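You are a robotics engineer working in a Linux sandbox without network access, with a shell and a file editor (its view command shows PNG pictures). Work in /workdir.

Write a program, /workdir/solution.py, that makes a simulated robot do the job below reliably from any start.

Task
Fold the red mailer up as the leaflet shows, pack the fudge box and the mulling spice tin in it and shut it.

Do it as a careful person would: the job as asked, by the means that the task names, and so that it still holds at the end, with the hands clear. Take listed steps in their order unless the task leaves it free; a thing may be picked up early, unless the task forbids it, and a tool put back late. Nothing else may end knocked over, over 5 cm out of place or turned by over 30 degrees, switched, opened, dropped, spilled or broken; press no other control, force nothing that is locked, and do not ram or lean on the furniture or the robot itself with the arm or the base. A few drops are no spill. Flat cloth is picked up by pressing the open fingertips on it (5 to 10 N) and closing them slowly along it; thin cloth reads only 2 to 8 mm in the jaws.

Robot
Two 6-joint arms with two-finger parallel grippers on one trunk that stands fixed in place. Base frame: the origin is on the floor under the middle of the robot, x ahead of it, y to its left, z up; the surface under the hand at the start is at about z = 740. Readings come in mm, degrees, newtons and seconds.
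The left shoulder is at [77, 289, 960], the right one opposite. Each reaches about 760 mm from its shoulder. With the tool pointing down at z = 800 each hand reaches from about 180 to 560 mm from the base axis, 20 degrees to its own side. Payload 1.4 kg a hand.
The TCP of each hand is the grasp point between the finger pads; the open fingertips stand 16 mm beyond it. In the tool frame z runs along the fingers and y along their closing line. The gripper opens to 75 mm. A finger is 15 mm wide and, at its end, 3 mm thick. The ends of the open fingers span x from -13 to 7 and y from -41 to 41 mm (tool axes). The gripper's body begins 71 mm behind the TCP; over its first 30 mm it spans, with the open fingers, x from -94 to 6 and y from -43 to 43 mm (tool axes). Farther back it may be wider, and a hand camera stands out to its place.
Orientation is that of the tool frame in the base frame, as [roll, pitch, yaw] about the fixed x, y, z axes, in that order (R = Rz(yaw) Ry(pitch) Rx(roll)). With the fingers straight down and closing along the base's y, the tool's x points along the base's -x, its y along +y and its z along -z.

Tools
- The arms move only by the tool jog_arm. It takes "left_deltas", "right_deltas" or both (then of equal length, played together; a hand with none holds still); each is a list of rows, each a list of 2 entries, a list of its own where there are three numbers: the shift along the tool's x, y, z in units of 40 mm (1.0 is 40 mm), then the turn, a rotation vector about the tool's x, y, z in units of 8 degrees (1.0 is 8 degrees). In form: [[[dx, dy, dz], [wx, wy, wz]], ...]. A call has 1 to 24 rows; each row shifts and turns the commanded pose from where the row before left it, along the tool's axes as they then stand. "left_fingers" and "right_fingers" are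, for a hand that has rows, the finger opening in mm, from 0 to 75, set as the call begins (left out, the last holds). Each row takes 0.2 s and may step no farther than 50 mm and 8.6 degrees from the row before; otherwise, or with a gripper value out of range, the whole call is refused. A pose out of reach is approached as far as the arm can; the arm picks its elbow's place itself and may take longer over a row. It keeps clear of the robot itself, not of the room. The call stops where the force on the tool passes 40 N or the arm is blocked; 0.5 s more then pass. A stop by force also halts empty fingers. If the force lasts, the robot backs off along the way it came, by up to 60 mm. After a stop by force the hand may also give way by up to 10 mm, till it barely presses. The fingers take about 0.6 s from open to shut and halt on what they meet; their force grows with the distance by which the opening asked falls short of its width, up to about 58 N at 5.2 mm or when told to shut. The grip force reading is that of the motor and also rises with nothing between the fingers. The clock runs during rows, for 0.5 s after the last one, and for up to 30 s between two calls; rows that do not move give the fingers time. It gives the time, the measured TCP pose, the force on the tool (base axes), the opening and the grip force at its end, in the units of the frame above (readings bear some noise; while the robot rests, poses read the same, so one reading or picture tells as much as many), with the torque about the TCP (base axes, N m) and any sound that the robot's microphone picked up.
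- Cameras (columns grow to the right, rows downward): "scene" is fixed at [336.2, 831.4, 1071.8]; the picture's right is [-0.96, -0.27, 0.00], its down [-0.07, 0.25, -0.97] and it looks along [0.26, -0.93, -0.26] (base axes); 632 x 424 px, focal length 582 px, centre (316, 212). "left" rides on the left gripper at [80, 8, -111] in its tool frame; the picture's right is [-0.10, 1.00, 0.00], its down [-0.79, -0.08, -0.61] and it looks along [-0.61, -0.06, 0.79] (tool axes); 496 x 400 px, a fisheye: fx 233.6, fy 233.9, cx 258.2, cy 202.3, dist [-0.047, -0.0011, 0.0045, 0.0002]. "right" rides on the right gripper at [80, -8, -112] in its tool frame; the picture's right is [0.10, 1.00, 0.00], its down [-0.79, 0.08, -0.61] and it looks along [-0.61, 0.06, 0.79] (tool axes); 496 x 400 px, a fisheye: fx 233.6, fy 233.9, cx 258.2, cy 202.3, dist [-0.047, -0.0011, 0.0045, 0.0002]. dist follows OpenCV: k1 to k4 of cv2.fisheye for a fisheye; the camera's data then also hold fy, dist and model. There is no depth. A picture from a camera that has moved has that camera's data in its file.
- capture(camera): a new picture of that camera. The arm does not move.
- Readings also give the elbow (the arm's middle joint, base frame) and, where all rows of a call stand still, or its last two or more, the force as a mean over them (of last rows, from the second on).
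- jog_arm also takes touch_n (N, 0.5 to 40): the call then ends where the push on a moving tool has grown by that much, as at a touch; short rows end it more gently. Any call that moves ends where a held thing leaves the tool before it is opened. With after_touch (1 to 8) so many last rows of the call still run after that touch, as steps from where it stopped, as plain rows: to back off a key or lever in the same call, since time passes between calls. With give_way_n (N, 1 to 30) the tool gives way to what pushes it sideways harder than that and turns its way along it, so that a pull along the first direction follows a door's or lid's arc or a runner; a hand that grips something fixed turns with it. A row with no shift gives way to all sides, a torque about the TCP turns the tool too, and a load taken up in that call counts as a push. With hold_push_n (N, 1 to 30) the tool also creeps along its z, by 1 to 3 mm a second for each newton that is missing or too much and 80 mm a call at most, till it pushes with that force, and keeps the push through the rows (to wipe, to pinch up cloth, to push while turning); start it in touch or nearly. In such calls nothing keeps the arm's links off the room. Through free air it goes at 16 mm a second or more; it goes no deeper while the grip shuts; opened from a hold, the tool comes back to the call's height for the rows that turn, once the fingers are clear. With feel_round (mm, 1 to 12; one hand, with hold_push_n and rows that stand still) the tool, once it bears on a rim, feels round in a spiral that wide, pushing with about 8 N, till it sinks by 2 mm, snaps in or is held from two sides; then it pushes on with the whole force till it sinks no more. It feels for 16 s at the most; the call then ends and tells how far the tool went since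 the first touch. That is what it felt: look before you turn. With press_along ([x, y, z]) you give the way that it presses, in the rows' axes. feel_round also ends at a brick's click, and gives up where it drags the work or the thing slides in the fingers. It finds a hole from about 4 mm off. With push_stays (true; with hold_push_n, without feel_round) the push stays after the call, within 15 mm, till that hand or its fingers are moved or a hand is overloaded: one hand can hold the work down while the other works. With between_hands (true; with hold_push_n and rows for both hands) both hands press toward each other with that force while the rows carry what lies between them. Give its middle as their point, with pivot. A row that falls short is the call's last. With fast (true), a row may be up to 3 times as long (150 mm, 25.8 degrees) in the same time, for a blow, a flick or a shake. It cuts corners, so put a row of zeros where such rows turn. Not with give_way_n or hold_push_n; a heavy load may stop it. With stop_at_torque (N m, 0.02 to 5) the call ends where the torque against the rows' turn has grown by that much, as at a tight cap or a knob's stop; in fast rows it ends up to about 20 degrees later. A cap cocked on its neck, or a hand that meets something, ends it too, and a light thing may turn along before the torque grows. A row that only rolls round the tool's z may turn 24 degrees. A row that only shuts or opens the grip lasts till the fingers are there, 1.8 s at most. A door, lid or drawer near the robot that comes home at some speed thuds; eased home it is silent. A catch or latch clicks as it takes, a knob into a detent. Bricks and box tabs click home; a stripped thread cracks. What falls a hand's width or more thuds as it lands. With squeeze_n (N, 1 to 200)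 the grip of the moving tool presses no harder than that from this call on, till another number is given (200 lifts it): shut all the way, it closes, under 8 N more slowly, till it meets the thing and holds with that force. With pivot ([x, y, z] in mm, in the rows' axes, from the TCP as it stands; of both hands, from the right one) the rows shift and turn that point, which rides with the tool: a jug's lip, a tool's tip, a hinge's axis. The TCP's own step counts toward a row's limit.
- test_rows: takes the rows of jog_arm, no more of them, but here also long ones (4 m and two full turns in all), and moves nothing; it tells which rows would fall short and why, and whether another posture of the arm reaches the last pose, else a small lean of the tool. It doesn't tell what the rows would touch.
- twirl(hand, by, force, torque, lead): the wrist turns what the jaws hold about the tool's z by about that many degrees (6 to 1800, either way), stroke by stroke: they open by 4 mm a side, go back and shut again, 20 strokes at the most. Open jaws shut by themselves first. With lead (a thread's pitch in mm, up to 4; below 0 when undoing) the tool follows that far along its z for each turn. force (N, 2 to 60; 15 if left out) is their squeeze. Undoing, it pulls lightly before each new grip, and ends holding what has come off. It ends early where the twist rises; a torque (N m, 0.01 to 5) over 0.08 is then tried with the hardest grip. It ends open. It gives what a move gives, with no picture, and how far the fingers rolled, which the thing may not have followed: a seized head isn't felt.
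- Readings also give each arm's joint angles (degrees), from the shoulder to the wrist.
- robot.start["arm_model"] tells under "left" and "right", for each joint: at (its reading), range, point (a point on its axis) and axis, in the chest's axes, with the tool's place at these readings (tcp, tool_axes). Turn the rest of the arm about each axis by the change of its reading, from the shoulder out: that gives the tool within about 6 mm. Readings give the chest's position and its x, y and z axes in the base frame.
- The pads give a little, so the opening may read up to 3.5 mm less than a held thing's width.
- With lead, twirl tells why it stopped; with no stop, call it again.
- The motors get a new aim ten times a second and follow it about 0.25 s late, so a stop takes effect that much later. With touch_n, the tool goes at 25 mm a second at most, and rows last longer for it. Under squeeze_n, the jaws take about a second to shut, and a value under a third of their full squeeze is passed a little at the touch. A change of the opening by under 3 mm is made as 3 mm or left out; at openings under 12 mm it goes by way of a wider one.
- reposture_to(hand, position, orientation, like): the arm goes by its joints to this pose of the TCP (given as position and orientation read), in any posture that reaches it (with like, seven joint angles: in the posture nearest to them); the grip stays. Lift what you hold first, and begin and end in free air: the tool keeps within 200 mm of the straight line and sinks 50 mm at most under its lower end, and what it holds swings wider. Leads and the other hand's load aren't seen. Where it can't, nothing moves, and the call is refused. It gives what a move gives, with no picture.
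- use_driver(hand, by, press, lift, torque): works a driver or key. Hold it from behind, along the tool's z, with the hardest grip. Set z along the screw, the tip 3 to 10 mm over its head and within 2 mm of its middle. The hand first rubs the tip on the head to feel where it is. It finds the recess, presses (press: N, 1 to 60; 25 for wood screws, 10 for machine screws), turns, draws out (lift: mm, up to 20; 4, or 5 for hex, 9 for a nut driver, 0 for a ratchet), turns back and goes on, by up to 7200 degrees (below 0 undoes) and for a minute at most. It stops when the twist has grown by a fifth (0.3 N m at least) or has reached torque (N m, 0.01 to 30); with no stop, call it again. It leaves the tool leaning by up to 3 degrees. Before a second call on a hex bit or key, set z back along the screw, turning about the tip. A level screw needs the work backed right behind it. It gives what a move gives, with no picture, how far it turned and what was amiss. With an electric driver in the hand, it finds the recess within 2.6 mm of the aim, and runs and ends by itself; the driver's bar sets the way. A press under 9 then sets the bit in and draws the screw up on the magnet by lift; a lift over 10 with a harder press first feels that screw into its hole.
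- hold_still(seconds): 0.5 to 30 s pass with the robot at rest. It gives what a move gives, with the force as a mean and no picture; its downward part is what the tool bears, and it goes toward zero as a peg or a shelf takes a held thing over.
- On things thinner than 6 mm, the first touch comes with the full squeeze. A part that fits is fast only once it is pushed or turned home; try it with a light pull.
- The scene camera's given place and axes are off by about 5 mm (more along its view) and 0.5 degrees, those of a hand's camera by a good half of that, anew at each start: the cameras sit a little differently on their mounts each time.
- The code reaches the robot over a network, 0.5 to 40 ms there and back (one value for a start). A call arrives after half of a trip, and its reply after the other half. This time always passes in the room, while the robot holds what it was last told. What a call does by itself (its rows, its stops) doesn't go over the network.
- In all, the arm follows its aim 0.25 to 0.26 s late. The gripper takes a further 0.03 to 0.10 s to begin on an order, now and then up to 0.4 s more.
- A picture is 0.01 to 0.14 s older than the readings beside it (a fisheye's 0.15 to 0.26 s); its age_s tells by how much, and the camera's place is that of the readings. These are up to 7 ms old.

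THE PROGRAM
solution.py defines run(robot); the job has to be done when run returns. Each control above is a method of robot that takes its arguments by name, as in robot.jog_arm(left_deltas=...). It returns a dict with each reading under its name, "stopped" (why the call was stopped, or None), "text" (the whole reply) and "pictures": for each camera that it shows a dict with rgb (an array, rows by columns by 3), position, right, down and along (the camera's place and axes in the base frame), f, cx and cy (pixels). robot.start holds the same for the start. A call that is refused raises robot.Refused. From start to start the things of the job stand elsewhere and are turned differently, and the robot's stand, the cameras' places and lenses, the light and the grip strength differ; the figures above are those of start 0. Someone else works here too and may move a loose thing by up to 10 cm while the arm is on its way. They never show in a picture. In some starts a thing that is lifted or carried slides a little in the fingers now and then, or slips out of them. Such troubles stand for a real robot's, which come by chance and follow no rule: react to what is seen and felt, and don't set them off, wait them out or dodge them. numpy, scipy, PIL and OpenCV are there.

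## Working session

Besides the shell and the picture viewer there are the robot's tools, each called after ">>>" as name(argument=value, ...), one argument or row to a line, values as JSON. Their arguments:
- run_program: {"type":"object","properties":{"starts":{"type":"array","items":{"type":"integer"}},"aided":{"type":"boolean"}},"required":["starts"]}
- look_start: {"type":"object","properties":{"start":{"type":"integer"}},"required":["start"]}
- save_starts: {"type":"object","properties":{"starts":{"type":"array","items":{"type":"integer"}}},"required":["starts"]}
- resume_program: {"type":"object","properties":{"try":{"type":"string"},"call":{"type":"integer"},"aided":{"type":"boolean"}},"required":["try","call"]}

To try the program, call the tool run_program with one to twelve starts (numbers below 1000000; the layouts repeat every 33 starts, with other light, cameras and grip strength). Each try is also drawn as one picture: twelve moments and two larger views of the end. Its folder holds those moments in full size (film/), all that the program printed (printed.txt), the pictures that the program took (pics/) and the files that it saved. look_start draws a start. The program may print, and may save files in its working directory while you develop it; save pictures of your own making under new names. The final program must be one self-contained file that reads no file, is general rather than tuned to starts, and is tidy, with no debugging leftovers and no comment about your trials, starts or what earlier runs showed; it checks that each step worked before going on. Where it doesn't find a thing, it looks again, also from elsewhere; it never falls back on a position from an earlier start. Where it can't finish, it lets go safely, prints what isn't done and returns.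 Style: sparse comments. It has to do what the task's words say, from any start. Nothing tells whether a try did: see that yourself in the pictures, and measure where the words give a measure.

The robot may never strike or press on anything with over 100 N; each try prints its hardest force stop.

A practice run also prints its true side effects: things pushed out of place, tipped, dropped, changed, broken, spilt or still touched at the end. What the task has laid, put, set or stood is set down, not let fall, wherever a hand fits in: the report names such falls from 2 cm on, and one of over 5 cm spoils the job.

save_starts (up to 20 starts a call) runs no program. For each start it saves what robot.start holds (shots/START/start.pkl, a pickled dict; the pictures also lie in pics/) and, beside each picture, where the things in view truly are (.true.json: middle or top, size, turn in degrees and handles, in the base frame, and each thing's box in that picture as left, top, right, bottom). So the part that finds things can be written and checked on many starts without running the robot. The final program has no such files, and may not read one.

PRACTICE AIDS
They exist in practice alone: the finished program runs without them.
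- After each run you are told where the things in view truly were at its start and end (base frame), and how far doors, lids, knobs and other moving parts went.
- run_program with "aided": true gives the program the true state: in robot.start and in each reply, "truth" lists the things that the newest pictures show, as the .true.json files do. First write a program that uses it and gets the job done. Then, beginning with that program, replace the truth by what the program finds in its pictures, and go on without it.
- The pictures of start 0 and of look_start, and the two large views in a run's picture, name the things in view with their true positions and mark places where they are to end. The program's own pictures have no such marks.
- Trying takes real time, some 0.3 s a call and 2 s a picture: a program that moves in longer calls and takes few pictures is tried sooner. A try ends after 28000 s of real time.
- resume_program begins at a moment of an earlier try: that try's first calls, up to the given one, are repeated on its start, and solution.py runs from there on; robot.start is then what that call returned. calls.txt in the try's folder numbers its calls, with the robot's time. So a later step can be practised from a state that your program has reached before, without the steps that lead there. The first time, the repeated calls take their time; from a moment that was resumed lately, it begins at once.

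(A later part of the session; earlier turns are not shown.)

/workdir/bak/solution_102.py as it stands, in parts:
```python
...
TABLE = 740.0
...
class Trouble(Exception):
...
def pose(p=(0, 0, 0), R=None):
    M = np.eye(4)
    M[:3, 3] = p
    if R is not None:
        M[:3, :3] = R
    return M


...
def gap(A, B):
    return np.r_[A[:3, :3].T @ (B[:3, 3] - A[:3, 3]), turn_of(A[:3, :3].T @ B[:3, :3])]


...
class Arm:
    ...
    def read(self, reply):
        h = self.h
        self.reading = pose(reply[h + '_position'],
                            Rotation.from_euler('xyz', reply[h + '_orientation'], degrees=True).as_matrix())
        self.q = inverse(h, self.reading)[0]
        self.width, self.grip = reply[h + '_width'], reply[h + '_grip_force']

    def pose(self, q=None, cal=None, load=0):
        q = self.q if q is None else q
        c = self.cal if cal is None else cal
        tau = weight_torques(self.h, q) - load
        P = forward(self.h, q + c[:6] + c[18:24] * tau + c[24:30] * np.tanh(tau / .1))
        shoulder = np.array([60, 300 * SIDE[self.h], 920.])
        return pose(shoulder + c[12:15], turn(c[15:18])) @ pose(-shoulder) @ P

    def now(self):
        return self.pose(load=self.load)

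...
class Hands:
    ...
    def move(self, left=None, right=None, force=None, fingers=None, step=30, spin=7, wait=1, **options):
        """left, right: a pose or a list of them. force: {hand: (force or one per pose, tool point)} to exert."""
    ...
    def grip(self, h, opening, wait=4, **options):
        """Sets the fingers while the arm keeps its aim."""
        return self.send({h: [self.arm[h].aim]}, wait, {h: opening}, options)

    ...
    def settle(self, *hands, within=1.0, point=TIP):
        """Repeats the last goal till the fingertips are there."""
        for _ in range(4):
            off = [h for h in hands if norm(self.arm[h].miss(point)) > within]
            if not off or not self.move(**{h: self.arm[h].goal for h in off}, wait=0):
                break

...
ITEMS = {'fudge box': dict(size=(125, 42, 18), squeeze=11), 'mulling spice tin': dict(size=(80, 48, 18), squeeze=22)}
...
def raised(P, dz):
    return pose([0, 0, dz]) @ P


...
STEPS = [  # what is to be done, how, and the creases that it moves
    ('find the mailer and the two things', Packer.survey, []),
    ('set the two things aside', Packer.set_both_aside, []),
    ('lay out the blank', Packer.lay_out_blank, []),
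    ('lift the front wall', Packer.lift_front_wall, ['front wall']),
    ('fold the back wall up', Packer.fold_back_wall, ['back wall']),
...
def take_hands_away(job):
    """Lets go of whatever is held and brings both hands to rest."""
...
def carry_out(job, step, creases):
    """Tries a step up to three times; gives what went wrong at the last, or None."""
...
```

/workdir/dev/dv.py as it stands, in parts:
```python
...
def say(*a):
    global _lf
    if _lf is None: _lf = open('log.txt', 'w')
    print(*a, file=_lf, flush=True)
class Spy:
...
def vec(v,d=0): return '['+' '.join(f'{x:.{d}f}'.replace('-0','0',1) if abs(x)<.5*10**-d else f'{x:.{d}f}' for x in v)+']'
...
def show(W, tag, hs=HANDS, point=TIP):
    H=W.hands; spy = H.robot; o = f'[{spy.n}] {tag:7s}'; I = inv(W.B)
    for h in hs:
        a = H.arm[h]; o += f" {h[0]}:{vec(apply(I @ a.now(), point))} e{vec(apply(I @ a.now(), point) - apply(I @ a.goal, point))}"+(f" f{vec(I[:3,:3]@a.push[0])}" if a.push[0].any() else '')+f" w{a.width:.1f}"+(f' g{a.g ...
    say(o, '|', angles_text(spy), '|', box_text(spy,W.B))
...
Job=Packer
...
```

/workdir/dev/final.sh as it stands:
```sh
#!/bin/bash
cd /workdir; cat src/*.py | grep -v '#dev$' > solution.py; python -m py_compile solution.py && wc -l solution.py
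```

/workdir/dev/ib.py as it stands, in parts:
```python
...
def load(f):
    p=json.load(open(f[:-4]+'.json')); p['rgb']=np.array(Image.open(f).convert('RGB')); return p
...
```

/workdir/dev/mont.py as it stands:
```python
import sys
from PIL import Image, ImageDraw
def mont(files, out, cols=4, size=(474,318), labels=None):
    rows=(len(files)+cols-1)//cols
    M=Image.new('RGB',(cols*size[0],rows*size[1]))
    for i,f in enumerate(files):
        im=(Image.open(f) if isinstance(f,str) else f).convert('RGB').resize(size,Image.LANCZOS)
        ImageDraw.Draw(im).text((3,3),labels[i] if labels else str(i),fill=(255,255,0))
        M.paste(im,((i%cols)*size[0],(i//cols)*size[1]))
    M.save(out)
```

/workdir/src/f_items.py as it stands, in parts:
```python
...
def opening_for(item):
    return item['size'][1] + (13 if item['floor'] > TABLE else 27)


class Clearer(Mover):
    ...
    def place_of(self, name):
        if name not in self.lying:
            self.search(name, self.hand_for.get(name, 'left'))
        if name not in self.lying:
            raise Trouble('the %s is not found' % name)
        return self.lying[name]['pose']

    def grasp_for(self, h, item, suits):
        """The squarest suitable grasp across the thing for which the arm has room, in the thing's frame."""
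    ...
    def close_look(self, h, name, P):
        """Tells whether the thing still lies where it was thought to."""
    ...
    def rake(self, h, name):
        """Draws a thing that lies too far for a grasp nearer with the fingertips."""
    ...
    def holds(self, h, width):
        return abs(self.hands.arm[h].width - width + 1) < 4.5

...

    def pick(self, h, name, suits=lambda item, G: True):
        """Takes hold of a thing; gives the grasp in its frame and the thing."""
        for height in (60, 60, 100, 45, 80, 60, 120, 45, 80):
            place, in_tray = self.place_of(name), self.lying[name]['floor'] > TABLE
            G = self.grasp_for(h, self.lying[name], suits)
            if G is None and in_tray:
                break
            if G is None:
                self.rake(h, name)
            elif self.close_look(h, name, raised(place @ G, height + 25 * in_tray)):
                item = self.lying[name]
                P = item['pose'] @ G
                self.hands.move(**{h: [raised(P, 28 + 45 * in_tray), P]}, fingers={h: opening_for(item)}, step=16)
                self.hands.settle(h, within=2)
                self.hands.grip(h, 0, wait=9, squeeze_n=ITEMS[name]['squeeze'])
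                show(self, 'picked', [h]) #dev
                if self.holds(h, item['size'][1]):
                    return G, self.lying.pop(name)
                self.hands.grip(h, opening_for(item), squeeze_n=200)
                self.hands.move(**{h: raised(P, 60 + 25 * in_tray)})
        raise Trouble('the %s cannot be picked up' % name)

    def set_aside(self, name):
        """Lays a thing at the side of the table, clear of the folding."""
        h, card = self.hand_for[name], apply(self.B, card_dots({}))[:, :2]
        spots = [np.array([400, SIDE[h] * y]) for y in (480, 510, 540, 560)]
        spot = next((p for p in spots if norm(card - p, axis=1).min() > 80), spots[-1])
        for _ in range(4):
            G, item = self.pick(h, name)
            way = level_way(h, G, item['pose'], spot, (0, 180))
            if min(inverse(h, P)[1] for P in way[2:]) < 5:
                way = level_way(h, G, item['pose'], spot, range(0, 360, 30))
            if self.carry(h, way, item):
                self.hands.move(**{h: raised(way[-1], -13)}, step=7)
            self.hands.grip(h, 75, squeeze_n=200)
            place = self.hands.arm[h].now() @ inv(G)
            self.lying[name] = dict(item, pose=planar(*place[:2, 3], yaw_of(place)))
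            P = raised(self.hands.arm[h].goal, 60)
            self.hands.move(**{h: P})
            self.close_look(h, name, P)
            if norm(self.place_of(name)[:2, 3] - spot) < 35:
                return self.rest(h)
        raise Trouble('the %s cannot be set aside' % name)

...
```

```bash
cd /workdir && md5sum solution.py runs/103_start99000/solution.py && python - <<'E'
import glob,os
for d in sorted(glob.glob('runs/103_start*')):
    fs=sorted(glob.glob(d+'/pics/*.png'))[3:]
    s=''.join(os.path.basename(f).split('_')[1][0] for f in fs)
    print(d[-5:], s[:24], '...', s[-38:].rjust(38), len(s))
for n in ('99008','99009','99014'):
    print(n,' '.join(os.path.basename(f)[:5] for f in sorted(glob.glob(f'runs/103_start{n}/pics/*.png'))[-32:]))
E
```

```text
d05a87b1dc20df56e59e0f2cb9935e0c  solution.py
d05a87b1dc20df56e59e0f2cb9935e0c  runs/103_start99000/solution.py
99000 lrllllrrrrrrrllrrrrlrrlr ... rrlllllllllllrrrrllrrlrrlllrrrrrrrrrrr 91
99001 lrllllrrllrrrrlrrlrrrrrl ... rrrlllllllllllrrrrllrrlrrlllrrrrrrrrrr 72
99003 lrllllrrllllrrrrlrrlrrlr ... rrlllllllllllrrrrllrrlrrlllrrrrrrrrrrr 81
99005 lrlllrrrrllrrrrlrrlrrlrr ... rlllllllllllrrrrllllrrlrrlllrrrrrrrrrr 78
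99007 lrlllrrrrllrrrrlrrlrrlrr ... rrrlllllllllllrrrrllrrlrrlllrrrrrrrrrr 84
99008 lrllllrrrrllrrrrlrrlrrlr ... rrrlllllllllllrrrrllrrlrrlllrrrrrrrrrr 94
99009 lrllllrrrrllrrrrlrrlrrlr ... lllllllllllrrrrllrrrrrlrrlllrrrrrrrrrr 85
99013 lrllllrrllrrrrlrrlrrlrrl ... rrlllllllllllrrrrllrrlrrlllrrrrrrrrrrr 83
99014 lrlllrrrrllrrrrlrrlrrlrr ... rrlllllllllllrrrrllrrlrrlllrrrrrrrrrrr 88
99016 lrlllrrrllrrrrlrrlrrlrrr ... rrrlllllllllllrrrrllrrlrrlllrrrrrrrrrr 76
99022 lrllllrrrrllrrrrlrrlrrlr ... rrrlllllllllllrrrrllrrlrrlllrrrrrrrrrr 81
99027 lrllrrrrllrrlrrlrrlrrrrr ... rrrlllllllllllrrrrllrrlrrlllrrrrrrrrrr 74
99008 382_l 387_l 392_l 394_l 399_l 411_l 426_l 432_l 442_r 447_r 459_r 471_r 478_l 490_l 493_r 503_r 507_l 515_r 524_r 532_l 550_l 559_l 565_r 584_r 592_r 599_r 601_r 603_r 605_r 607_r 619_r 620_r
99009 291_l 296_l 309_l 319_l 325_l 331_r 336_r 348_r 362_r 369_l 380_l 383_r 392_r 394_r 398_r 408_r 411_l 420_r 426_r 433_l 452_l 461_l 467_r 486_r 494_r 501_r 503_r 505_r 507_r 509_r 521_r 522_r
99014 336_l 342_l 344_l 349_l 361_l 375_l 382_l 388_r 393_r 406_r 416_r 423_l 435_l 438_r 451_r 454_l 460_r 468_r 475_l 494_l 502_l 511_r 529_r 538_r 540_r 547_r 549_r 551_r 553_r 555_r 567_r 568_r
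```

```bash
cd /workdir && python - <<'E'
import sys,glob,os; sys.path.insert(0,'dev')
from mont import mont
from PIL import Image
a=sorted(glob.glob('runs/103_start99005/pics/*.png'))[-22:-16]
b=[f'runs/103_start99009/pics/{n}.png' for n in ('380_left','383_right','392_right','394_right','398_right','408_right')]
fs=a+b
mont([Image.open(f).convert('RGB').point(lambda v:int(255*(v/255)**.75)) for f in fs],'dev/a.png',6,(240,194),[f[14:19]+' '+f.split('/')[-1][:5] for f in fs])
E
```

```text
(no output)
```

View /workdir/dev/a.png

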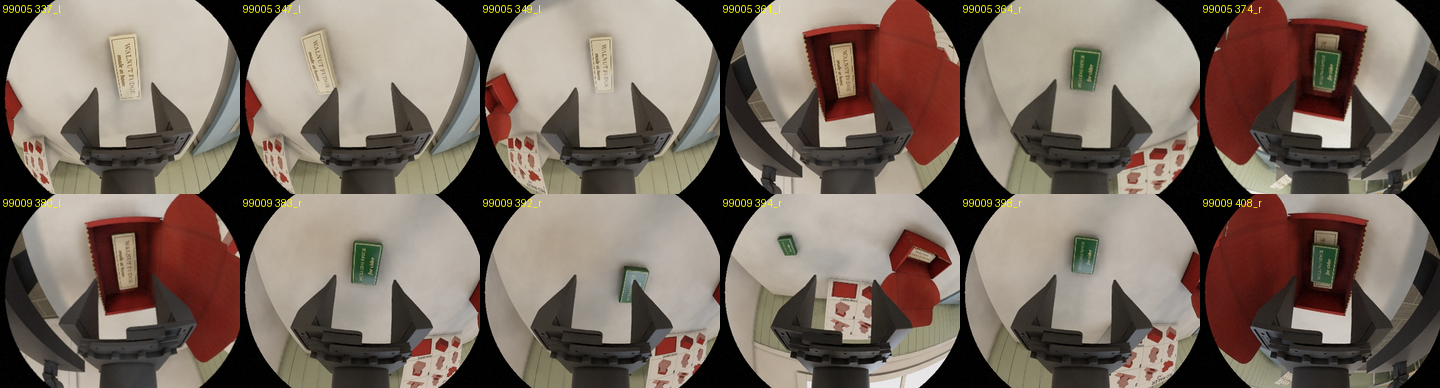

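```bash
cd /workdir && python - <<'E'
import re
for n in ('99005','99009'):
    L=[l.split() for l in open(f'runs/103_start{n}/calls.txt')]
    caps=[i for i,l in enumerate(L) if l[3]=='capture']
    print(n,'repostures:',[l[0] for l in L if l[3]=='reposture_to'])
    lo=caps[-22] if n=='99005' else caps[-21]
    print('  ',' '.join(f"{l[0]}:{l[3][:3]}@{l[1]}" for l in L[lo:lo+14]))
E
for f in runs/103_start99005/pics/337_left.json runs/103_start99005/pics/347_left.json runs/103_start99009/pics/383_right.json runs/103_start99009/pics/392_right.json; do python -c "
import json,sys; d=json.load(open('$f')); print('$f'[-22:], d.get('position'))"; done; cat src/e_motion.py | sed -n 120,176p
```

```text
99005 repostures: ['233', '234', '241', '242', '278', '279', '282', '283']
   296:cap@487.5 297:jog@489.4 298:jog@490.1 299:jog@490.9 300:jog@491.6 301:jog@492.3 302:jog@498.8 303:jog@500.7 304:jog@501.8 305:jog@502.8 306:cap@502.8 307:jog@504.4 308:cap@504.4 309:jog@506.7
99009 repostures: ['272', '273', '308', '309', '341', '342']
   339:cap@567.0 340:jog@568.8 341:rep@569.5 342:rep@570.2 343:jog@577.1 344:jog@579.0 345:jog@580.1 346:jog@581.1 347:cap@581.1 348:jog@583.5 349:cap@583.5 350:jog@584.6 351:jog@586.3 352:jog@588.3
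005/pics/337_left.json [326.0, 480.2, 933.4]
005/pics/347_left.json [323.3, 483.4, 934.6]
09/pics/383_right.json [319.0, -489.7, 934.7]
09/pics/392_right.json [319.1, -486.6, 931.5]

    def rest(self, *hands):
        for h in hands:
            self.travel(h, REST[h])

    def go(self, h, poses, force=None, point=TIP, opening=None, **options):
        """Moves one hand; poses and forces are in the mailer's frame."""
        poses = [self.B @ P for P in (poses if isinstance(poses, list) else [poses])]
        if force is not None:
            options['force'] = {h: (np.asarray(force, float) @ self.B[:3, :3].T, point)}
        if opening is not None:
            options['fingers'] = {h: opening}
        return self.hands.move(**{h: poses}, **options)

    def at(self, h):
        return inv(self.B) @ self.hands.arm[h].now()

    def aim(self, h):
        return inv(self.B) @ self.hands.arm[h].goal

    def approach(self, h, P, opening):
        """Goes to a pose near the work, or to the one that a function gives, and takes its bearings from there."""
        wanted = P if callable(P) else lambda: P
        for _ in range(3):
            self.reach(h, wanted(), opening)
            if not self.eye.look(h):
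                self.inspect(h)
            elif norm(gap(self.aim(h), wanted())[:3]) < 12:
                return
        self.reach(h, wanted(), opening)

    def viewpoints(self, h, names):
        F, points, arm = frames(self.angles), self.obstacles(), self.hands.arm[h]
        target = apply(self.B, np.mean([apply(F[name], DOTS[name]).mean(0) for name in ('base', *names, *names)], 0))
        azimuth, views = bearing(h, target)[0], [(self.eye.promise(h, arm.goal, names) - .3, arm.goal)]
        for tilt, aside, camera, far in product((15, 35, 55), (-55, -15, 25, 65), (-70, 0, 70), (110, 190)):
            P = put(target, facing(azimuth + 180 + camera, azimuth - SIDE[h] * aside, tilt), (20, 0, far))
            if apply(P, [0, 0, -150])[0] < 520 and self.room(h, P, arm.width, points) > 24:
                views.append((self.eye.promise(h, P, names) + norm(gap(arm.goal, P) * [1, 1, 1, 2, 2, 2]) / 600, P))
        return [P for _, P in sorted(views, key=lambda view: view[0])]

    def inspect(self, h, search=None, within=2.5):
        """Looks, from one place after another, till the mailer is found and the creases' angles are known."""
        search, tried = dict(search or {}), []
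        for _ in range(4):
            for P in self.viewpoints(h, search):
                if all(norm(gap(P, Q) * [1, 1, 1, 2, 2, 2]) > 90 for Q in tried):
                    tried.append(P)
                    with suppress(Trouble):
                        if P is not self.hands.arm[h].goal:
                            self.travel(h, P)
                        break
            if self.eye.look(h, search):
                search = {name: span for name, span in search.items() if self.eye.doubt(name) > within}
                if not search:
                    return
        raise Trouble('the %s cannot be made out' % ' and '.join(search or ['mailer']))
```

```bash
cd /workdir
python - <<'E'
p='src/f_items.py'; s=open(p).read()
old=s[s.index("    def pick(self"):s.index("    def set_aside(self")]
new='''    def feel_down(self, h, P, newtons):
        """Lowers the open fingers round a thing; tells whether they got there without coming down on something."""
        if self.hands.move(**{h: P}, step=5, touch_n=newtons):
            return True
        say('touch', vec(gap(P, self.hands.arm[h].now())[:3], 1), self.hands.arm[h].force) #dev
        return self.hands.arm[h].now()[2, 3] < P[2, 3] + 5 and self.hands.move(**{h: P})

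    def pick(self, h, name, suits=lambda item, G: True):
        """Takes hold of a thing; gives the grasp in its frame and the thing."""
        touch = 8
        for height in (60, 60, 100, 45, 80, 60, 120, 45, 80):
            place, in_tray = self.place_of(name), self.lying[name]['floor'] > TABLE
            G = self.grasp_for(h, self.lying[name], suits)
            if G is None and in_tray:
                break
            if G is None:
                self.rake(h, name)
            elif self.close_look(h, name, raised(place @ G, height + 25 * in_tray)):
                item = self.lying[name]
                P = item['pose'] @ G
                self.hands.move(**{h: raised(P, 28 + 45 * in_tray)}, fingers={h: opening_for(item)}, step=16, wait=0)
                if self.feel_down(h, P, min(touch + 8 * in_tray, 40)):
                    self.hands.settle(h, within=2)
                    self.hands.grip(h, 0, wait=9, squeeze_n=ITEMS[name]['squeeze'])
                    show(self, 'picked', [h]) #dev
                    if self.holds(h, item['size'][1]):
                        return G, self.lying.pop(name)
                    self.hands.grip(h, opening_for(item), squeeze_n=200)
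                else:
                    touch += 5
                self.hands.move(**{h: raised(P, 60 + 25 * in_tray)})
        raise Trouble('the %s cannot be picked up' % name)

'''
open(p,'w').write(s.replace(old,new))
E
cat dev/mk.sh dev/r.py
cat > dev/e50.py <<'E'
def run(robot):
    def prepare(W):
        plain=W.close_look; done=set()
        def off(h,name,P):
            ok=plain(h,name,P)
            if ok and name not in done:
                done.add(name); W.lying[name]['pose']=W.lying[name]['pose']@pose([0,32,0]); say('OFFSET',name)
            return ok
        W.close_look=off
    W=Job(Spy(robot)); prepare(W)
    for what,step,creases in STEPS[:2]:
        say(what, carry_out(W,step,creases))
    take_hands_away(W)
E
dev/mk.sh dev/e50.py
```

```text
#!/bin/bash
cd /workdir; cat src/*.py dev/dv.py "$@" > solution.py
def run(robot): go_on(robot)
```

>>> run_program(
  starts=[99000,99028],
  aided=true,
)

```text
start 99000: the program ran to its end; ended at 109 s after 72 calls; force stops 0; side effects: none; picture: runs/104_start99000/film.png
truly, at the start (base frame, mm): red mailer middle [498.0, 41.0, 741.0], turned -127.0 degrees; fudge box middle [527.0, 300.0, 749.0], turned -6.0 degrees; red mailer inside top [501.0, 39.0, 743.0], turned -127.0 degrees; mulling spice tin middle [609.0, -400.0, 749.0], turned 157.0 degrees; red mailer left front ear middle [497.0, 185.0, 741.0], turned to -0.0 degrees (shut 90.0, open 0.0)
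truly, at the end (base frame, mm): red mailer middle [498.0, 41.0, 741.0], turned -127.0 degrees; fudge box middle [415.0, 477.0, 749.0], turned 0.0 degrees; red mailer inside top [501.0, 39.0, 743.0], turned -127.0 degrees; mulling spice tin middle [395.0, -488.0, 749.0], turned 180.0 degrees; red mailer left front ear middle [497.0, 185.0, 741.0], turned to -0.0 degrees (shut 90.0, open 0.0); red mailer right inner wall middle [382.0, -115.0, 741.0], turned to 0.0 degrees (shut 90.0, open 0.0); red mailer front wall middle [428.0, 94.0, 741.0], turned to 0.0 degrees (shut 90.0, open 0.0); red mailer right wall top middle [402.0, -87.0, 741.0], turned to 0.0 degrees (shut 90.0, open 0.0); red mailer right outer wall middle [423.0, -59.0, 741.0], turned to -0.0 degrees (shut 90.0, open 0.0); red mailer right back ear middle [499.0, -103.0, 741.0], turned to 0.0 degrees (shut 90.0, open 0.0); red mailer left outer wall middle [573.0, 141.0, 741.0], turned to -0.0 degrees (shut 90.0, open 0.0); red mailer left wall top middle [593.0, 169.0, 741.0], turned to 0.0 degrees (shut 90.0, open 0.0); red mailer left inner wall middle [614.0, 197.0, 741.0], turned to 0.0 degrees (shut 90.0, open 0.0); red mailer right lid wing middle [575.0, -148.0, 741.0], turned to 0.0 degrees (shut 90.0, open 0.0); red mailer right front ear middle [360.0, 1.0, 741.0], turned to -0.0 degrees (shut 90.0, open 0.0)
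truly, parts that move: red mailer left front ear turns from 90 (shut) to 0 (open) degrees: -0 at the start, -0 to -0 on the way, -0 at the end; red mailer front wall turns from 90 (shut) to 0 (open) degrees: 0 at the start, 0 to 0 on the way, 0 at the end; red mailer left outer wall turns from 90 (shut) to 0 (open) degrees: -0 at the start, -0 to -0 on the way, -0 at the end; red mailer left wall top turns from 90 (shut) to 0 (open) degrees: 0 at the start, 0 to 0 on the way, 0 at the end; red mailer left inner wall turns from 90 (shut) to 0 (open) degrees: 0 at the start, 0 to 0 on the way, 0 at the end; red mailer right front ear turns from 90 (shut) to 0 (open) degrees: -0 at the start, -0 to -0 on the way, -0 at the end; red mailer right inner wall turns from 90 (shut) to 0 (open) degrees: 0 at the start, 0 to 0 on the way, 0 at the end; red mailer right wall top turns from 90 (shut) to 0 (open) degrees: 0 at the start, 0 to 0 on the way, 0 at the end

start 99028: the program ran to its end; ended at 134 s after 72 calls; force stops 0; side effects: none; picture: runs/104_start99028/film.png
truly, at the start (base frame, mm): red mailer middle [391.0, -90.0, 741.0], turned -112.0 degrees; fudge box middle [663.0, 187.0, 749.0], turned 164.0 degrees; red mailer inside top [395.0, -91.0, 743.0], turned -112.0 degrees; mulling spice tin middle [544.0, -413.0, 749.0], turned -134.0 degrees; red mailer right inner wall middle [317.0, -269.0, 741.0], turned to 0.0 degrees (shut 90.0, open 0.0); red mailer right wall top middle [330.0, -237.0, 741.0], turned to 0.0 degrees (shut 90.0, open 0.0); red mailer right outer wall middle [344.0, -205.0, 741.0], turned to -0.0 degrees (shut 90.0, open 0.0); red mailer right back ear middle [428.0, -229.0, 741.0], turned to 0.0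 degrees (shut 90.0, open 0.0); red mailer right lid wing middle [513.0, -254.0, 741.0], turned to 0.0 degrees (shut 90.0, open 0.0)
truly, at the end (base frame, mm): red mailer middle [391.0, -90.0, 741.0], turned -112.0 degrees; fudge box middle [401.0, 480.0, 749.0], turned -180.0 degrees; red mailer inside top [395.0, -91.0, 743.0], turned -112.0 degrees; mulling spice tin middle [412.0, -476.0, 749.0], turned 0.0 degrees; red mailer right inner wall middle [317.0, -269.0, 741.0], turned to 0.0 degrees (shut 90.0, open 0.0); red mailer right wall top middle [330.0, -237.0, 741.0], turned to 0.0 degrees (shut 90.0, open 0.0); red mailer right outer wall middle [344.0, -205.0, 741.0], turned to -0.0 degrees (shut 90.0, open 0.0); red mailer right back ear middle [428.0, -229.0, 741.0], turned to 0.0 degrees (shut 90.0, open 0.0); red mailer right front ear middle [267.0, -163.0, 741.0], turned to -0.0 degrees (shut 90.0, open 0.0); red mailer right lid wing middle [513.0, -254.0, 741.0], turned to 0.0 degrees (shut 90.0, open 0.0); red mailer back wall middle [473.0, -123.0, 741.0], turned to -0.0 degrees (shut 90.0, open 0.0); red mailer front wall middle [310.0, -56.0, 741.0], turned to 0.0 degrees (shut 90.0, open 0.0); red mailer left front ear middle [355.0, 50.0, 741.0], turned to -0.0 degrees (shut 90.0, open 0.0); red mailer lid middle [553.0, -156.0, 741.0], turned to -0.0 degrees (shut 90.0, open 0.0); red mailer left inner wall middle [465.0, 90.0, 741.0], turned to 0.0 degrees (shut 90.0, open 0.0); red mailer left wall top middle [452.0, 58.0, 741.0], turned to 0.0 degrees (shut 90.0, open 0.0)
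truly, parts that move: red mailer right inner wall turns from 90 (shut) to 0 (open) degrees: 0 at the start, 0 to 0 on the way, 0 at the end; red mailer right wall top turns from 90 (shut) to 0 (open) degrees: 0 at the start, 0 to 0 on the way, 0 at the end; red mailer right outer wall turns from 90 (shut) to 0 (open) degrees: -0 at the start, -0 to -0 on the way, -0 at the end; red mailer right back ear turns from 90 (shut) to 0 (open) degrees: 0 at the start, 0 to 0 on the way, 0 at the end; red mailer right lid wing turns from 90 (shut) to 0 (open) degrees: 0 at the start, 0 to 0 on the way, 0 at the end; red mailer left front ear turns from 90 (shut) to 0 (open) degrees: -0 at the start, -0 to -0 on the way, -0 at the end; red mailer left inner wall turns from 90 (shut) to 0 (open) degrees: 0 at the start, 0 to 0 on the way, 0 at the end; red mailer left wall top turns from 90 (shut) to 0 (open) degrees: 0 at the start, 0 to 0 on the way, 0 at the end
```

```bash
cd /workdir; for s in 99000 99028; do grep -v " look " runs/104_start$s/log.txt | cut -c1-200; echo; done
```

```text
find the mailer and the two things None
[30] item fudge [519 309 -4] e3.3 18 z0 off[-9 8 2]
OFFSET fudge box
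   ! 32 ["stopped in row 7 (left hand): the force on the tool changed by as much as was asked; the commanded pose now lies on the row's line, as far along as the tool got"] [-1 -1 1] [-1 0 -1]
touch [2.6 -1.5 -14.4] [ 0.   0.4 -1.3]
[37] item fudge [525 311 -3] e3.4 18 z0 off[-3 11 3]
[39] item fudge [517 311 174] e3.4 18 z0 off[-11 10 0]
[44] picked  l:[-224 -141 6] e[-1 1 2] w40.8 g12 |  | [6.5 1.9 -0.6]
[50] item fudge [410 480 0] e2.3 18 z0 off[-5 3 0]
[53] item mulli [617 -389 -24] e2.5 18 z0 off[-3 -13 -1]
OFFSET mulling spice tin
   ! 55 ["stopped in row 7 (right hand): the force on the tool changed by as much as was asked; the commanded pose now lies on the row's line, as far along as the tool got"] [0 0 0] [0 1 0]
touch [-10.7 -1.7 -13.1] [-1.   0.5  0.9]
[60] item mulli [624 -393 161] e2.6 18 z0 off[-6 -12 4]
[62] item mulli [626 -394 -21] e2.3 18 z0 off[-8 -12 2]
[65] picked  r:[284 362 4] e[2 0 -2] w47.5 g17 |  | [6.4 2.0 -0.6]
[71] item mulli [402 -480 1] e2.2 18 z0 off[-7 -8 1]
set the two things aside None

find the mailer and the two things None
[21] item fudge [660 185 -16] e1.6 18 z0 off[2 3 0]
OFFSET fudge box
[28] picked  l:[-393 149 21] e[1 11 14] w0.0 g43 |  | [-5.0 2.1 0.6]
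[32] item fudge [666 174 -15] e2.3 18 z0 off[2 6 -1]
[34] item fudge [666 176 -15] e1.6 18 z0 off[3 5 -1]
[37] picked  l:[-357 151 4] e[0 0 -3] w40.7 g12 |  | [-5.0 2.1 0.6]
[43] item fudge [396 477 180] e1.6 18 z0 off[5 3 0]
[46] item mulli [536 -419 47] e2.4 18 z0 off[10 -2 1]
OFFSET mulling spice tin
[53] picked  r:[227 242 19] e[-3 8 14] w0.0 g38 |  | [-5.0 2.2 0.6]
   ! 54 ["right hand out of reach, approached as far as the arm can: row 1 (row 1: the arm can't take that pose from this posture; short by 0.0 mm and 3.0 degrees)"]
[58] item mulli [541 -414 51] e3.2 18 z0 off[9 -3 2]
[61] item mulli [543 -413 49] e2.4 18 z0 off[7 -3 0]
[64] picked  r:[233 268 2] e[0 -1 -2] w47.5 g21 |  | [-5.0 2.2 0.6]
[71] item mulli [401 -480 -2] e2.0 18 z0 off[-11 -4 -2]
set the two things aside None
```

```bash
cd /workdir && dev/final.sh && grep -c -E "\bshow\(|\bsay\(|checkpoint|report_|dump_|tab_text|traceback|truth|open\(|pickle|imwrite" solution.py; diff bak/solution_102.py solution.py; cp solution.py bak/solution_105.py; tar czf bak/src_105.tgz src; md5sum solution.py
```

```text
2203 solution.py
0
1351a1352,1357
>     def feel_down(self, h, P, newtons):
>         """Lowers the open fingers round a thing; tells whether they got there without coming down on something."""
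>         if self.hands.move(**{h: P}, step=5, touch_n=newtons):
>             return True
>         return self.hands.arm[h].now()[2, 3] < P[2, 3] + 5 and self.hands.move(**{h: P})
> 
1353a1360
>         touch = 8
1364,1369c1371,1379
<                 self.hands.move(**{h: [raised(P, 28 + 45 * in_tray), P]}, fingers={h: opening_for(item)}, step=16)
<                 self.hands.settle(h, within=2)
<                 self.hands.grip(h, 0, wait=9, squeeze_n=ITEMS[name]['squeeze'])
<                 if self.holds(h, item['size'][1]):
<                     return G, self.lying.pop(name)
<                 self.hands.grip(h, opening_for(item), squeeze_n=200)
---
>                 self.hands.move(**{h: raised(P, 28 + 45 * in_tray)}, fingers={h: opening_for(item)}, step=16, wait=0)
>                 if self.feel_down(h, P, min(touch + 8 * in_tray, 40)):
>                     self.hands.settle(h, within=2)
>                     self.hands.grip(h, 0, wait=9, squeeze_n=ITEMS[name]['squeeze'])
>                     if self.holds(h, item['size'][1]):
>                         return G, self.lying.pop(name)
>                     self.hands.grip(h, opening_for(item), squeeze_n=200)
>                 else:
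>                     touch += 5
c0fc9f037ec45c77d3aee913d2591360  solution.py
```

>>> run_program(
  starts=[132005,132009,132012,132018,132019,132021,132024,132025,132026,132029,132030,132032],
)

```text
start 132005: the program ran to its end; ended at 799 s after 467 calls; force stops 0; side effects: none; picture: runs/105_start132005/film.png
truly, at the start (base frame, mm): red mailer middle [306.0, -35.0, 741.0], turned -109.0 degrees; fudge box middle [405.0, 353.0, 749.0], turned -28.0 degrees; red mailer inside top [309.0, -37.0, 743.0], turned -109.0 degrees; mulling spice tin middle [578.0, -286.0, 749.0], turned 71.0 degrees; red mailer left outer wall middle [346.0, 83.0, 741.0], turned to -0.0 degrees (shut 90.0, open 0.0); red mailer left wall top middle [357.0, 116.0, 741.0], turned to 0.0 degrees (shut 90.0, open 0.0); red mailer left front ear middle [261.0, 101.0, 741.0], turned to -0.0 degrees (shut 90.0, open 0.0); red mailer left inner wall middle [369.0, 148.0, 741.0], turned to 0.0 degrees (shut 90.0, open 0.0); red mailer left back ear middle [425.0, 45.0, 741.0], turned to 0.0 degrees (shut 90.0, open 0.0); red mailer front wall middle [223.0, -7.0, 741.0], turned to 0.0 degrees (shut 90.0, open 0.0); red mailer back wall middle [389.0, -64.0, 741.0], turned to -0.0 degrees (shut 90.0, open 0.0); red mailer left lid wing middle [505.0, 7.0, 741.0], turned to 0.0 degrees (shut 90.0, open 0.0); red mailer lid middle [471.0, -92.0, 741.0], turned to -0.0 degrees (shut 90.0, open 0.0); red mailer right front ear middle [186.0, -116.0, 741.0], turned to -0.0 degrees (shut 90.0, open 0.0); red mailer right outer wall middle [265.0, -154.0, 741.0], turned to -0.0 degrees (shut 90.0, open 0.0); red mailer right inner wall middle [242.0, -219.0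, 741.0], turned to 0.0 degrees (shut 90.0, open 0.0)
truly, at the end (base frame, mm): red mailer middle [393.0, 0.0, 741.0], turned -92.0 degrees; fudge box middle [394.0, -2.0, 752.0], turned -91.0 degrees; red mailer inside top [397.0, 0.0, 743.0], turned -92.0 degrees; mulling spice tin middle [393.0, 1.0, 770.0], turned -90.0 degrees; red mailer left wall top middle [395.0, 91.0, 805.0], turned to 90.3 degrees (shut 90.0, open 0.0); red mailer right wall top middle [390.0, -90.0, 805.0], turned to 89.8 degrees (shut 90.0, open 0.0); red mailer left outer wall middle [396.0, 94.0, 773.0], turned to 89.6 degrees (shut 90.0, open 0.0); red mailer right outer wall middle [390.0, -93.0, 773.0], turned to 89.6 degrees (shut 90.0, open 0.0); red mailer left inner wall middle [395.0, 87.0, 773.0], turned to 89.1 degrees (shut 90.0, open 0.0); red mailer right inner wall middle [390.0, -86.0, 774.0], turned to 89.6 degrees (shut 90.0, open 0.0); red mailer left lid wing middle [396.0, 81.0, 779.0], turned to 94.0 degrees (shut 90.0, open 0.0); red mailer front wall middle [336.0, 2.0, 773.0], turned to 89.2 degrees (shut 90.0, open 0.0); red mailer tuck flap middle [339.0, 2.0, 772.0], turned to 88.4 degrees (shut 90.0, open 0.0); red mailer lid middle [393.0, 0.0, 802.0], turned to 91.2 degrees (shut 90.0, open 0.0); red mailer back wall middle [448.0, -1.0, 773.0], turned to 91.2 degrees (shut 90.0, open 0.0)
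truly, parts that move: red mailer left outer wall turns from 90 (shut) to 0 (open) degrees: -0 at the start, -0 to 90.4 on the way, 89.6 at the end; red mailer left wall top turns from 90 (shut) to 0 (open) degrees: 0 at the start, 0 to 99.1 on the way, 90.3 at the end; red mailer left front ear turns from 90 (shut) to 0 (open) degrees: -0 at the start, -10.6 to 172 on the way, 89.5 at the end; red mailer left inner wall turns from 90 (shut) to 0 (open) degrees: 0 at the start, 0 to 109.8 on the way, 89.1 at the end; red mailer left back ear turns from 90 (shut) to 0 (open) degrees: 0 at the start, -77 to 159.7 on the way, 89.5 at the end; red mailer front wall turns from 90 (shut) to 0 (open) degrees: 0 at the start, 0 to 142.7 on the way, 89.2 at the end; red mailer back wall turns from 90 (shut) to 0 (open) degrees: -0 at the start, -0 to 160.9 on the way, 91.2 at the end; red mailer left lid wing turns from 90 (shut) to 0 (open) degrees: 0 at the start, 0 to 172 on the way, 94 at the end
The mailer is folded, packed and shut.

start 132009: the program ran to its end; ended at 779 s after 457 calls; force stops 0; side effects: none; picture: runs/105_start132009/film.png
truly, at the start (base frame, mm): red mailer middle [363.0, -49.0, 741.0], turned -92.0 degrees; fudge box middle [559.0, 157.0, 749.0], turned 28.0 degrees; red mailer inside top [367.0, -50.0, 743.0], turned -92.0 degrees; mulling spice tin middle [495.0, -272.0, 749.0], turned 85.0 degrees; red mailer left inner wall middle [369.0, 145.0, 741.0], turned to 0.0 degrees (shut 90.0, open 0.0); red mailer right inner wall middle [357.0, -244.0, 741.0], turned to 0.0 degrees (shut 90.0, open 0.0); red mailer left wall top middle [368.0, 110.0, 741.0], turned to 0.0 degrees (shut 90.0, open 0.0);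 red mailer right wall top middle [358.0, -209.0, 741.0], turned to 0.0 degrees (shut 90.0, open 0.0); red mailer right front ear middle [273.0, -162.0, 741.0], turned to -0.0 degrees (shut 90.0, open 0.0); red mailer left front ear middle [280.0, 68.0, 741.0], turned to -0.0 degrees (shut 90.0, open 0.0); red mailer right outer wall middle [359.0, -174.0, 741.0], turned to -0.0 degrees (shut 90.0, open 0.0); red mailer left outer wall middle [367.0, 75.0, 741.0], turned to -0.0 degrees (shut 90.0, open 0.0)
truly, at the end (base frame, mm): red mailer middle [392.0, -6.0, 741.0], turned -91.0 degrees; fudge box middle [396.0, -4.0, 752.0], turned -91.0 degrees; red mailer inside top [396.0, -6.0, 743.0], turned -91.0 degrees; mulling spice tin middle [393.0, -4.0, 770.0], turned -91.0 degrees; red mailer right wall top middle [390.0, -96.0, 805.0], turned to 90.2 degrees (shut 90.0, open 0.0); red mailer right outer wall middle [390.0, -99.0, 773.0], turned to 89.6 degrees (shut 90.0, open 0.0); red mailer left wall top middle [394.0, 84.0, 804.0], turned to 91.4 degrees (shut 90.0, open 0.0); red mailer right inner wall middle [390.0, -92.0, 774.0], turned to 89.2 degrees (shut 90.0, open 0.0); red mailer left outer wall middle [394.0, 88.0, 773.0], turned to 89.6 degrees (shut 90.0, open 0.0); red mailer left inner wall middle [394.0, 81.0, 773.0], turned to 87.9 degrees (shut 90.0, open 0.0); red mailer left lid wing middle [394.0, 74.0, 779.0], turned to 94.0 degrees (shut 90.0, open 0.0); red mailer lid middle [392.0, -6.0, 802.0], turned to 91.2 degrees (shut 90.0, open 0.0); red mailer front wall middle [335.0, -5.0, 773.0], turned to 89.2 degrees (shut 90.0, open 0.0); red mailer tuck flap middle [338.0, -5.0, 772.0], turned to 88.4 degrees (shut 90.0, open 0.0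); red mailer back wall middle [448.0, -7.0, 773.0], turned to 91.2 degrees (shut 90.0, open 0.0)
truly, parts that move: red mailer left inner wall turns from 90 (shut) to 0 (open) degrees: 0 at the start, 0 to 99.9 on the way, 87.9 at the end; red mailer right inner wall turns from 90 (shut) to 0 (open) degrees: 0 at the start, 0 to 99.5 on the way, 89.2 at the end; red mailer left wall top turns from 90 (shut) to 0 (open) degrees: 0 at the start, -0.1 to 98.8 on the way, 91.4 at the end; red mailer right wall top turns from 90 (shut) to 0 (open) degrees: 0 at the start, -0.1 to 99.3 on the way, 90.2 at the end; red mailer right front ear turns from 90 (shut) to 0 (open) degrees: -0 at the start, -8.5 to 172 on the way, 89.5 at the end; red mailer left front ear turns from 90 (shut) to 0 (open) degrees: -0 at the start, -8.5 to 172 on the way, 89.5 at the end; red mailer right outer wall turns from 90 (shut) to 0 (open) degrees: -0 at the start, -0 to 90.4 on the way, 89.6 at the end; red mailer left outer wall turns from 90 (shut) to 0 (open) degrees: -0 at the start, -0 to 90.4 on the way, 89.6 at the end
The mailer is folded, packed and shut.

start 132012: the program ran to its end; ended at 792 s after 472 calls; force stops 0; side effects: none; picture: runs/105_start132012/film.png
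truly, at the start (base frame, mm): red mailer middle [420.0, 40.0, 741.0], turned -130.0 degrees; fudge box middle [536.0, 361.0, 749.0], turned -18.0 degrees; red mailer inside top [423.0, 38.0, 743.0], turned -130.0 degrees; mulling spice tin middle [438.0, -258.0, 749.0], turned 118.0 degrees; red mailer right wall top middle [317.0, -82.0, 741.0], turned to 0.0 degrees (shut 90.0, open 0.0); red mailer right inner wall middle [295.0, -109.0, 741.0], turned to 0.0 degrees (shut 90.0, open 0.0); red mailer right outer wall middle [340.0, -56.0, 741.0], turned to -0.0 degrees (shut 90.0, open 0.0); red mailer right back ear middle [412.0, -104.0, 741.0], turned to 0.0 degrees (shut 90.0, open 0.0); red mailer right front ear middle [280.0, 8.0, 741.0], turned to -0.0 degrees (shut 90.0, open 0.0); red mailer right lid wing middle [486.0, -153.0, 741.0], turned to 0.0 degrees (shut 90.0, open 0.0); red mailer back wall middle [487.0, -16.0, 741.0], turned to -0.0 degrees (shut 90.0, open 0.0); red mailer front wall middle [352.0, 96.0, 741.0], turned to 0.0 degrees (shut 90.0, open 0.0); red mailer lid middle [554.0, -72.0, 741.0], turned to -0.0 degrees (shut 90.0, open 0.0); red mailer left outer wall middle [500.0, 136.0, 741.0], turned to -0.0 degrees (shut 90.0, open 0.0); red mailer left back ear middle [560.0, 73.0, 741.0], turned to 0.0 degrees (shut 90.0, open 0.0); red mailer left front ear middle [427.0, 184.0, 741.0], turned to -0.0 degrees (shut 90.0, open 0.0)
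truly, at the end (base frame, mm): red mailer middle [390.0, -4.0, 741.0], turned -91.0 degrees; fudge box middle [392.0, -5.0, 752.0], turned -91.0 degrees; red mailer inside top [394.0, -4.0, 743.0], turned -91.0 degrees; mulling spice tin middle [388.0, -4.0, 770.0], turned -90.0 degrees; red mailer right wall top middle [388.0, -94.0, 805.0], turned to 90.1 degrees (shut 90.0, open 0.0); red mailer left wall top middle [393.0, 86.0, 805.0], turned to 90.3 degrees (shut 90.0, open 0.0); red mailer right outer wall middle [388.0, -98.0, 773.0], turned to 89.6 degrees (shut 90.0, open 0.0); red mailer right inner wall middle [388.0, -91.0, 774.0], turned to 89.2 degrees (shut 90.0, open 0.0); red mailer left outer wall middle [393.0, 89.0, 773.0], turned to 89.6 degrees (shut 90.0, open 0.0); red mailer left inner wall middle [393.0, 82.0, 773.0], turned to 89.0 degrees (shut 90.0, open 0.0); red mailer left lid wing middle [393.0, 76.0, 779.0], turned to 95.0 degrees (shut 90.0, open 0.0); red mailer lid middle [391.0, -4.0, 802.0], turned to 91.2 degrees (shut 90.0, open 0.0); red mailer front wall middle [333.0, -3.0, 773.0], turned to 89.2 degrees (shut 90.0, open 0.0); red mailer tuck flap middle [336.0, -3.0, 772.0], turned to 88.4 degrees (shut 90.0, open 0.0); red mailer back wall middle [446.0, -6.0, 773.0], turned to 91.2 degrees (shut 90.0, open 0.0)
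truly, parts that move: red mailer right wall top turns from 90 (shut) to 0 (open) degrees: 0 at the start, -0.1 to 99.2 on the way, 90.1 at the end; red mailer right inner wall turns from 90 (shut) to 0 (open) degrees: 0 at the start, 0 to 109.6 on the way, 89.2 at the end; red mailer right outer wall turns from 90 (shut) to 0 (open) degrees: -0 at the start, -0 to 90.4 on the way, 89.6 at the end; red mailer right back ear turns from 90 (shut) to 0 (open) degrees: 0 at the start, -77.2 to 168.5 on the way, 89.5 at the end; red mailer right front ear turns from 90 (shut) to 0 (open) degrees: -0 at the start, -8.8 to 172 on the way, 89.5 at the end; red mailer right lid wing turns from 90 (shut) to 0 (open) degrees: 0 at the start, -0.4 to 172 on the way, 94.4 at the end; red mailer back wall turns from 90 (shut) to 0 (open) degrees: -0 at the start, -0 to 161 on the way, 91.2 at the end; red mailer front wall turns from 90 (shut) to 0 (open) degrees: 0 at the start, 0 to 141.8 on the way, 89.2 at the end
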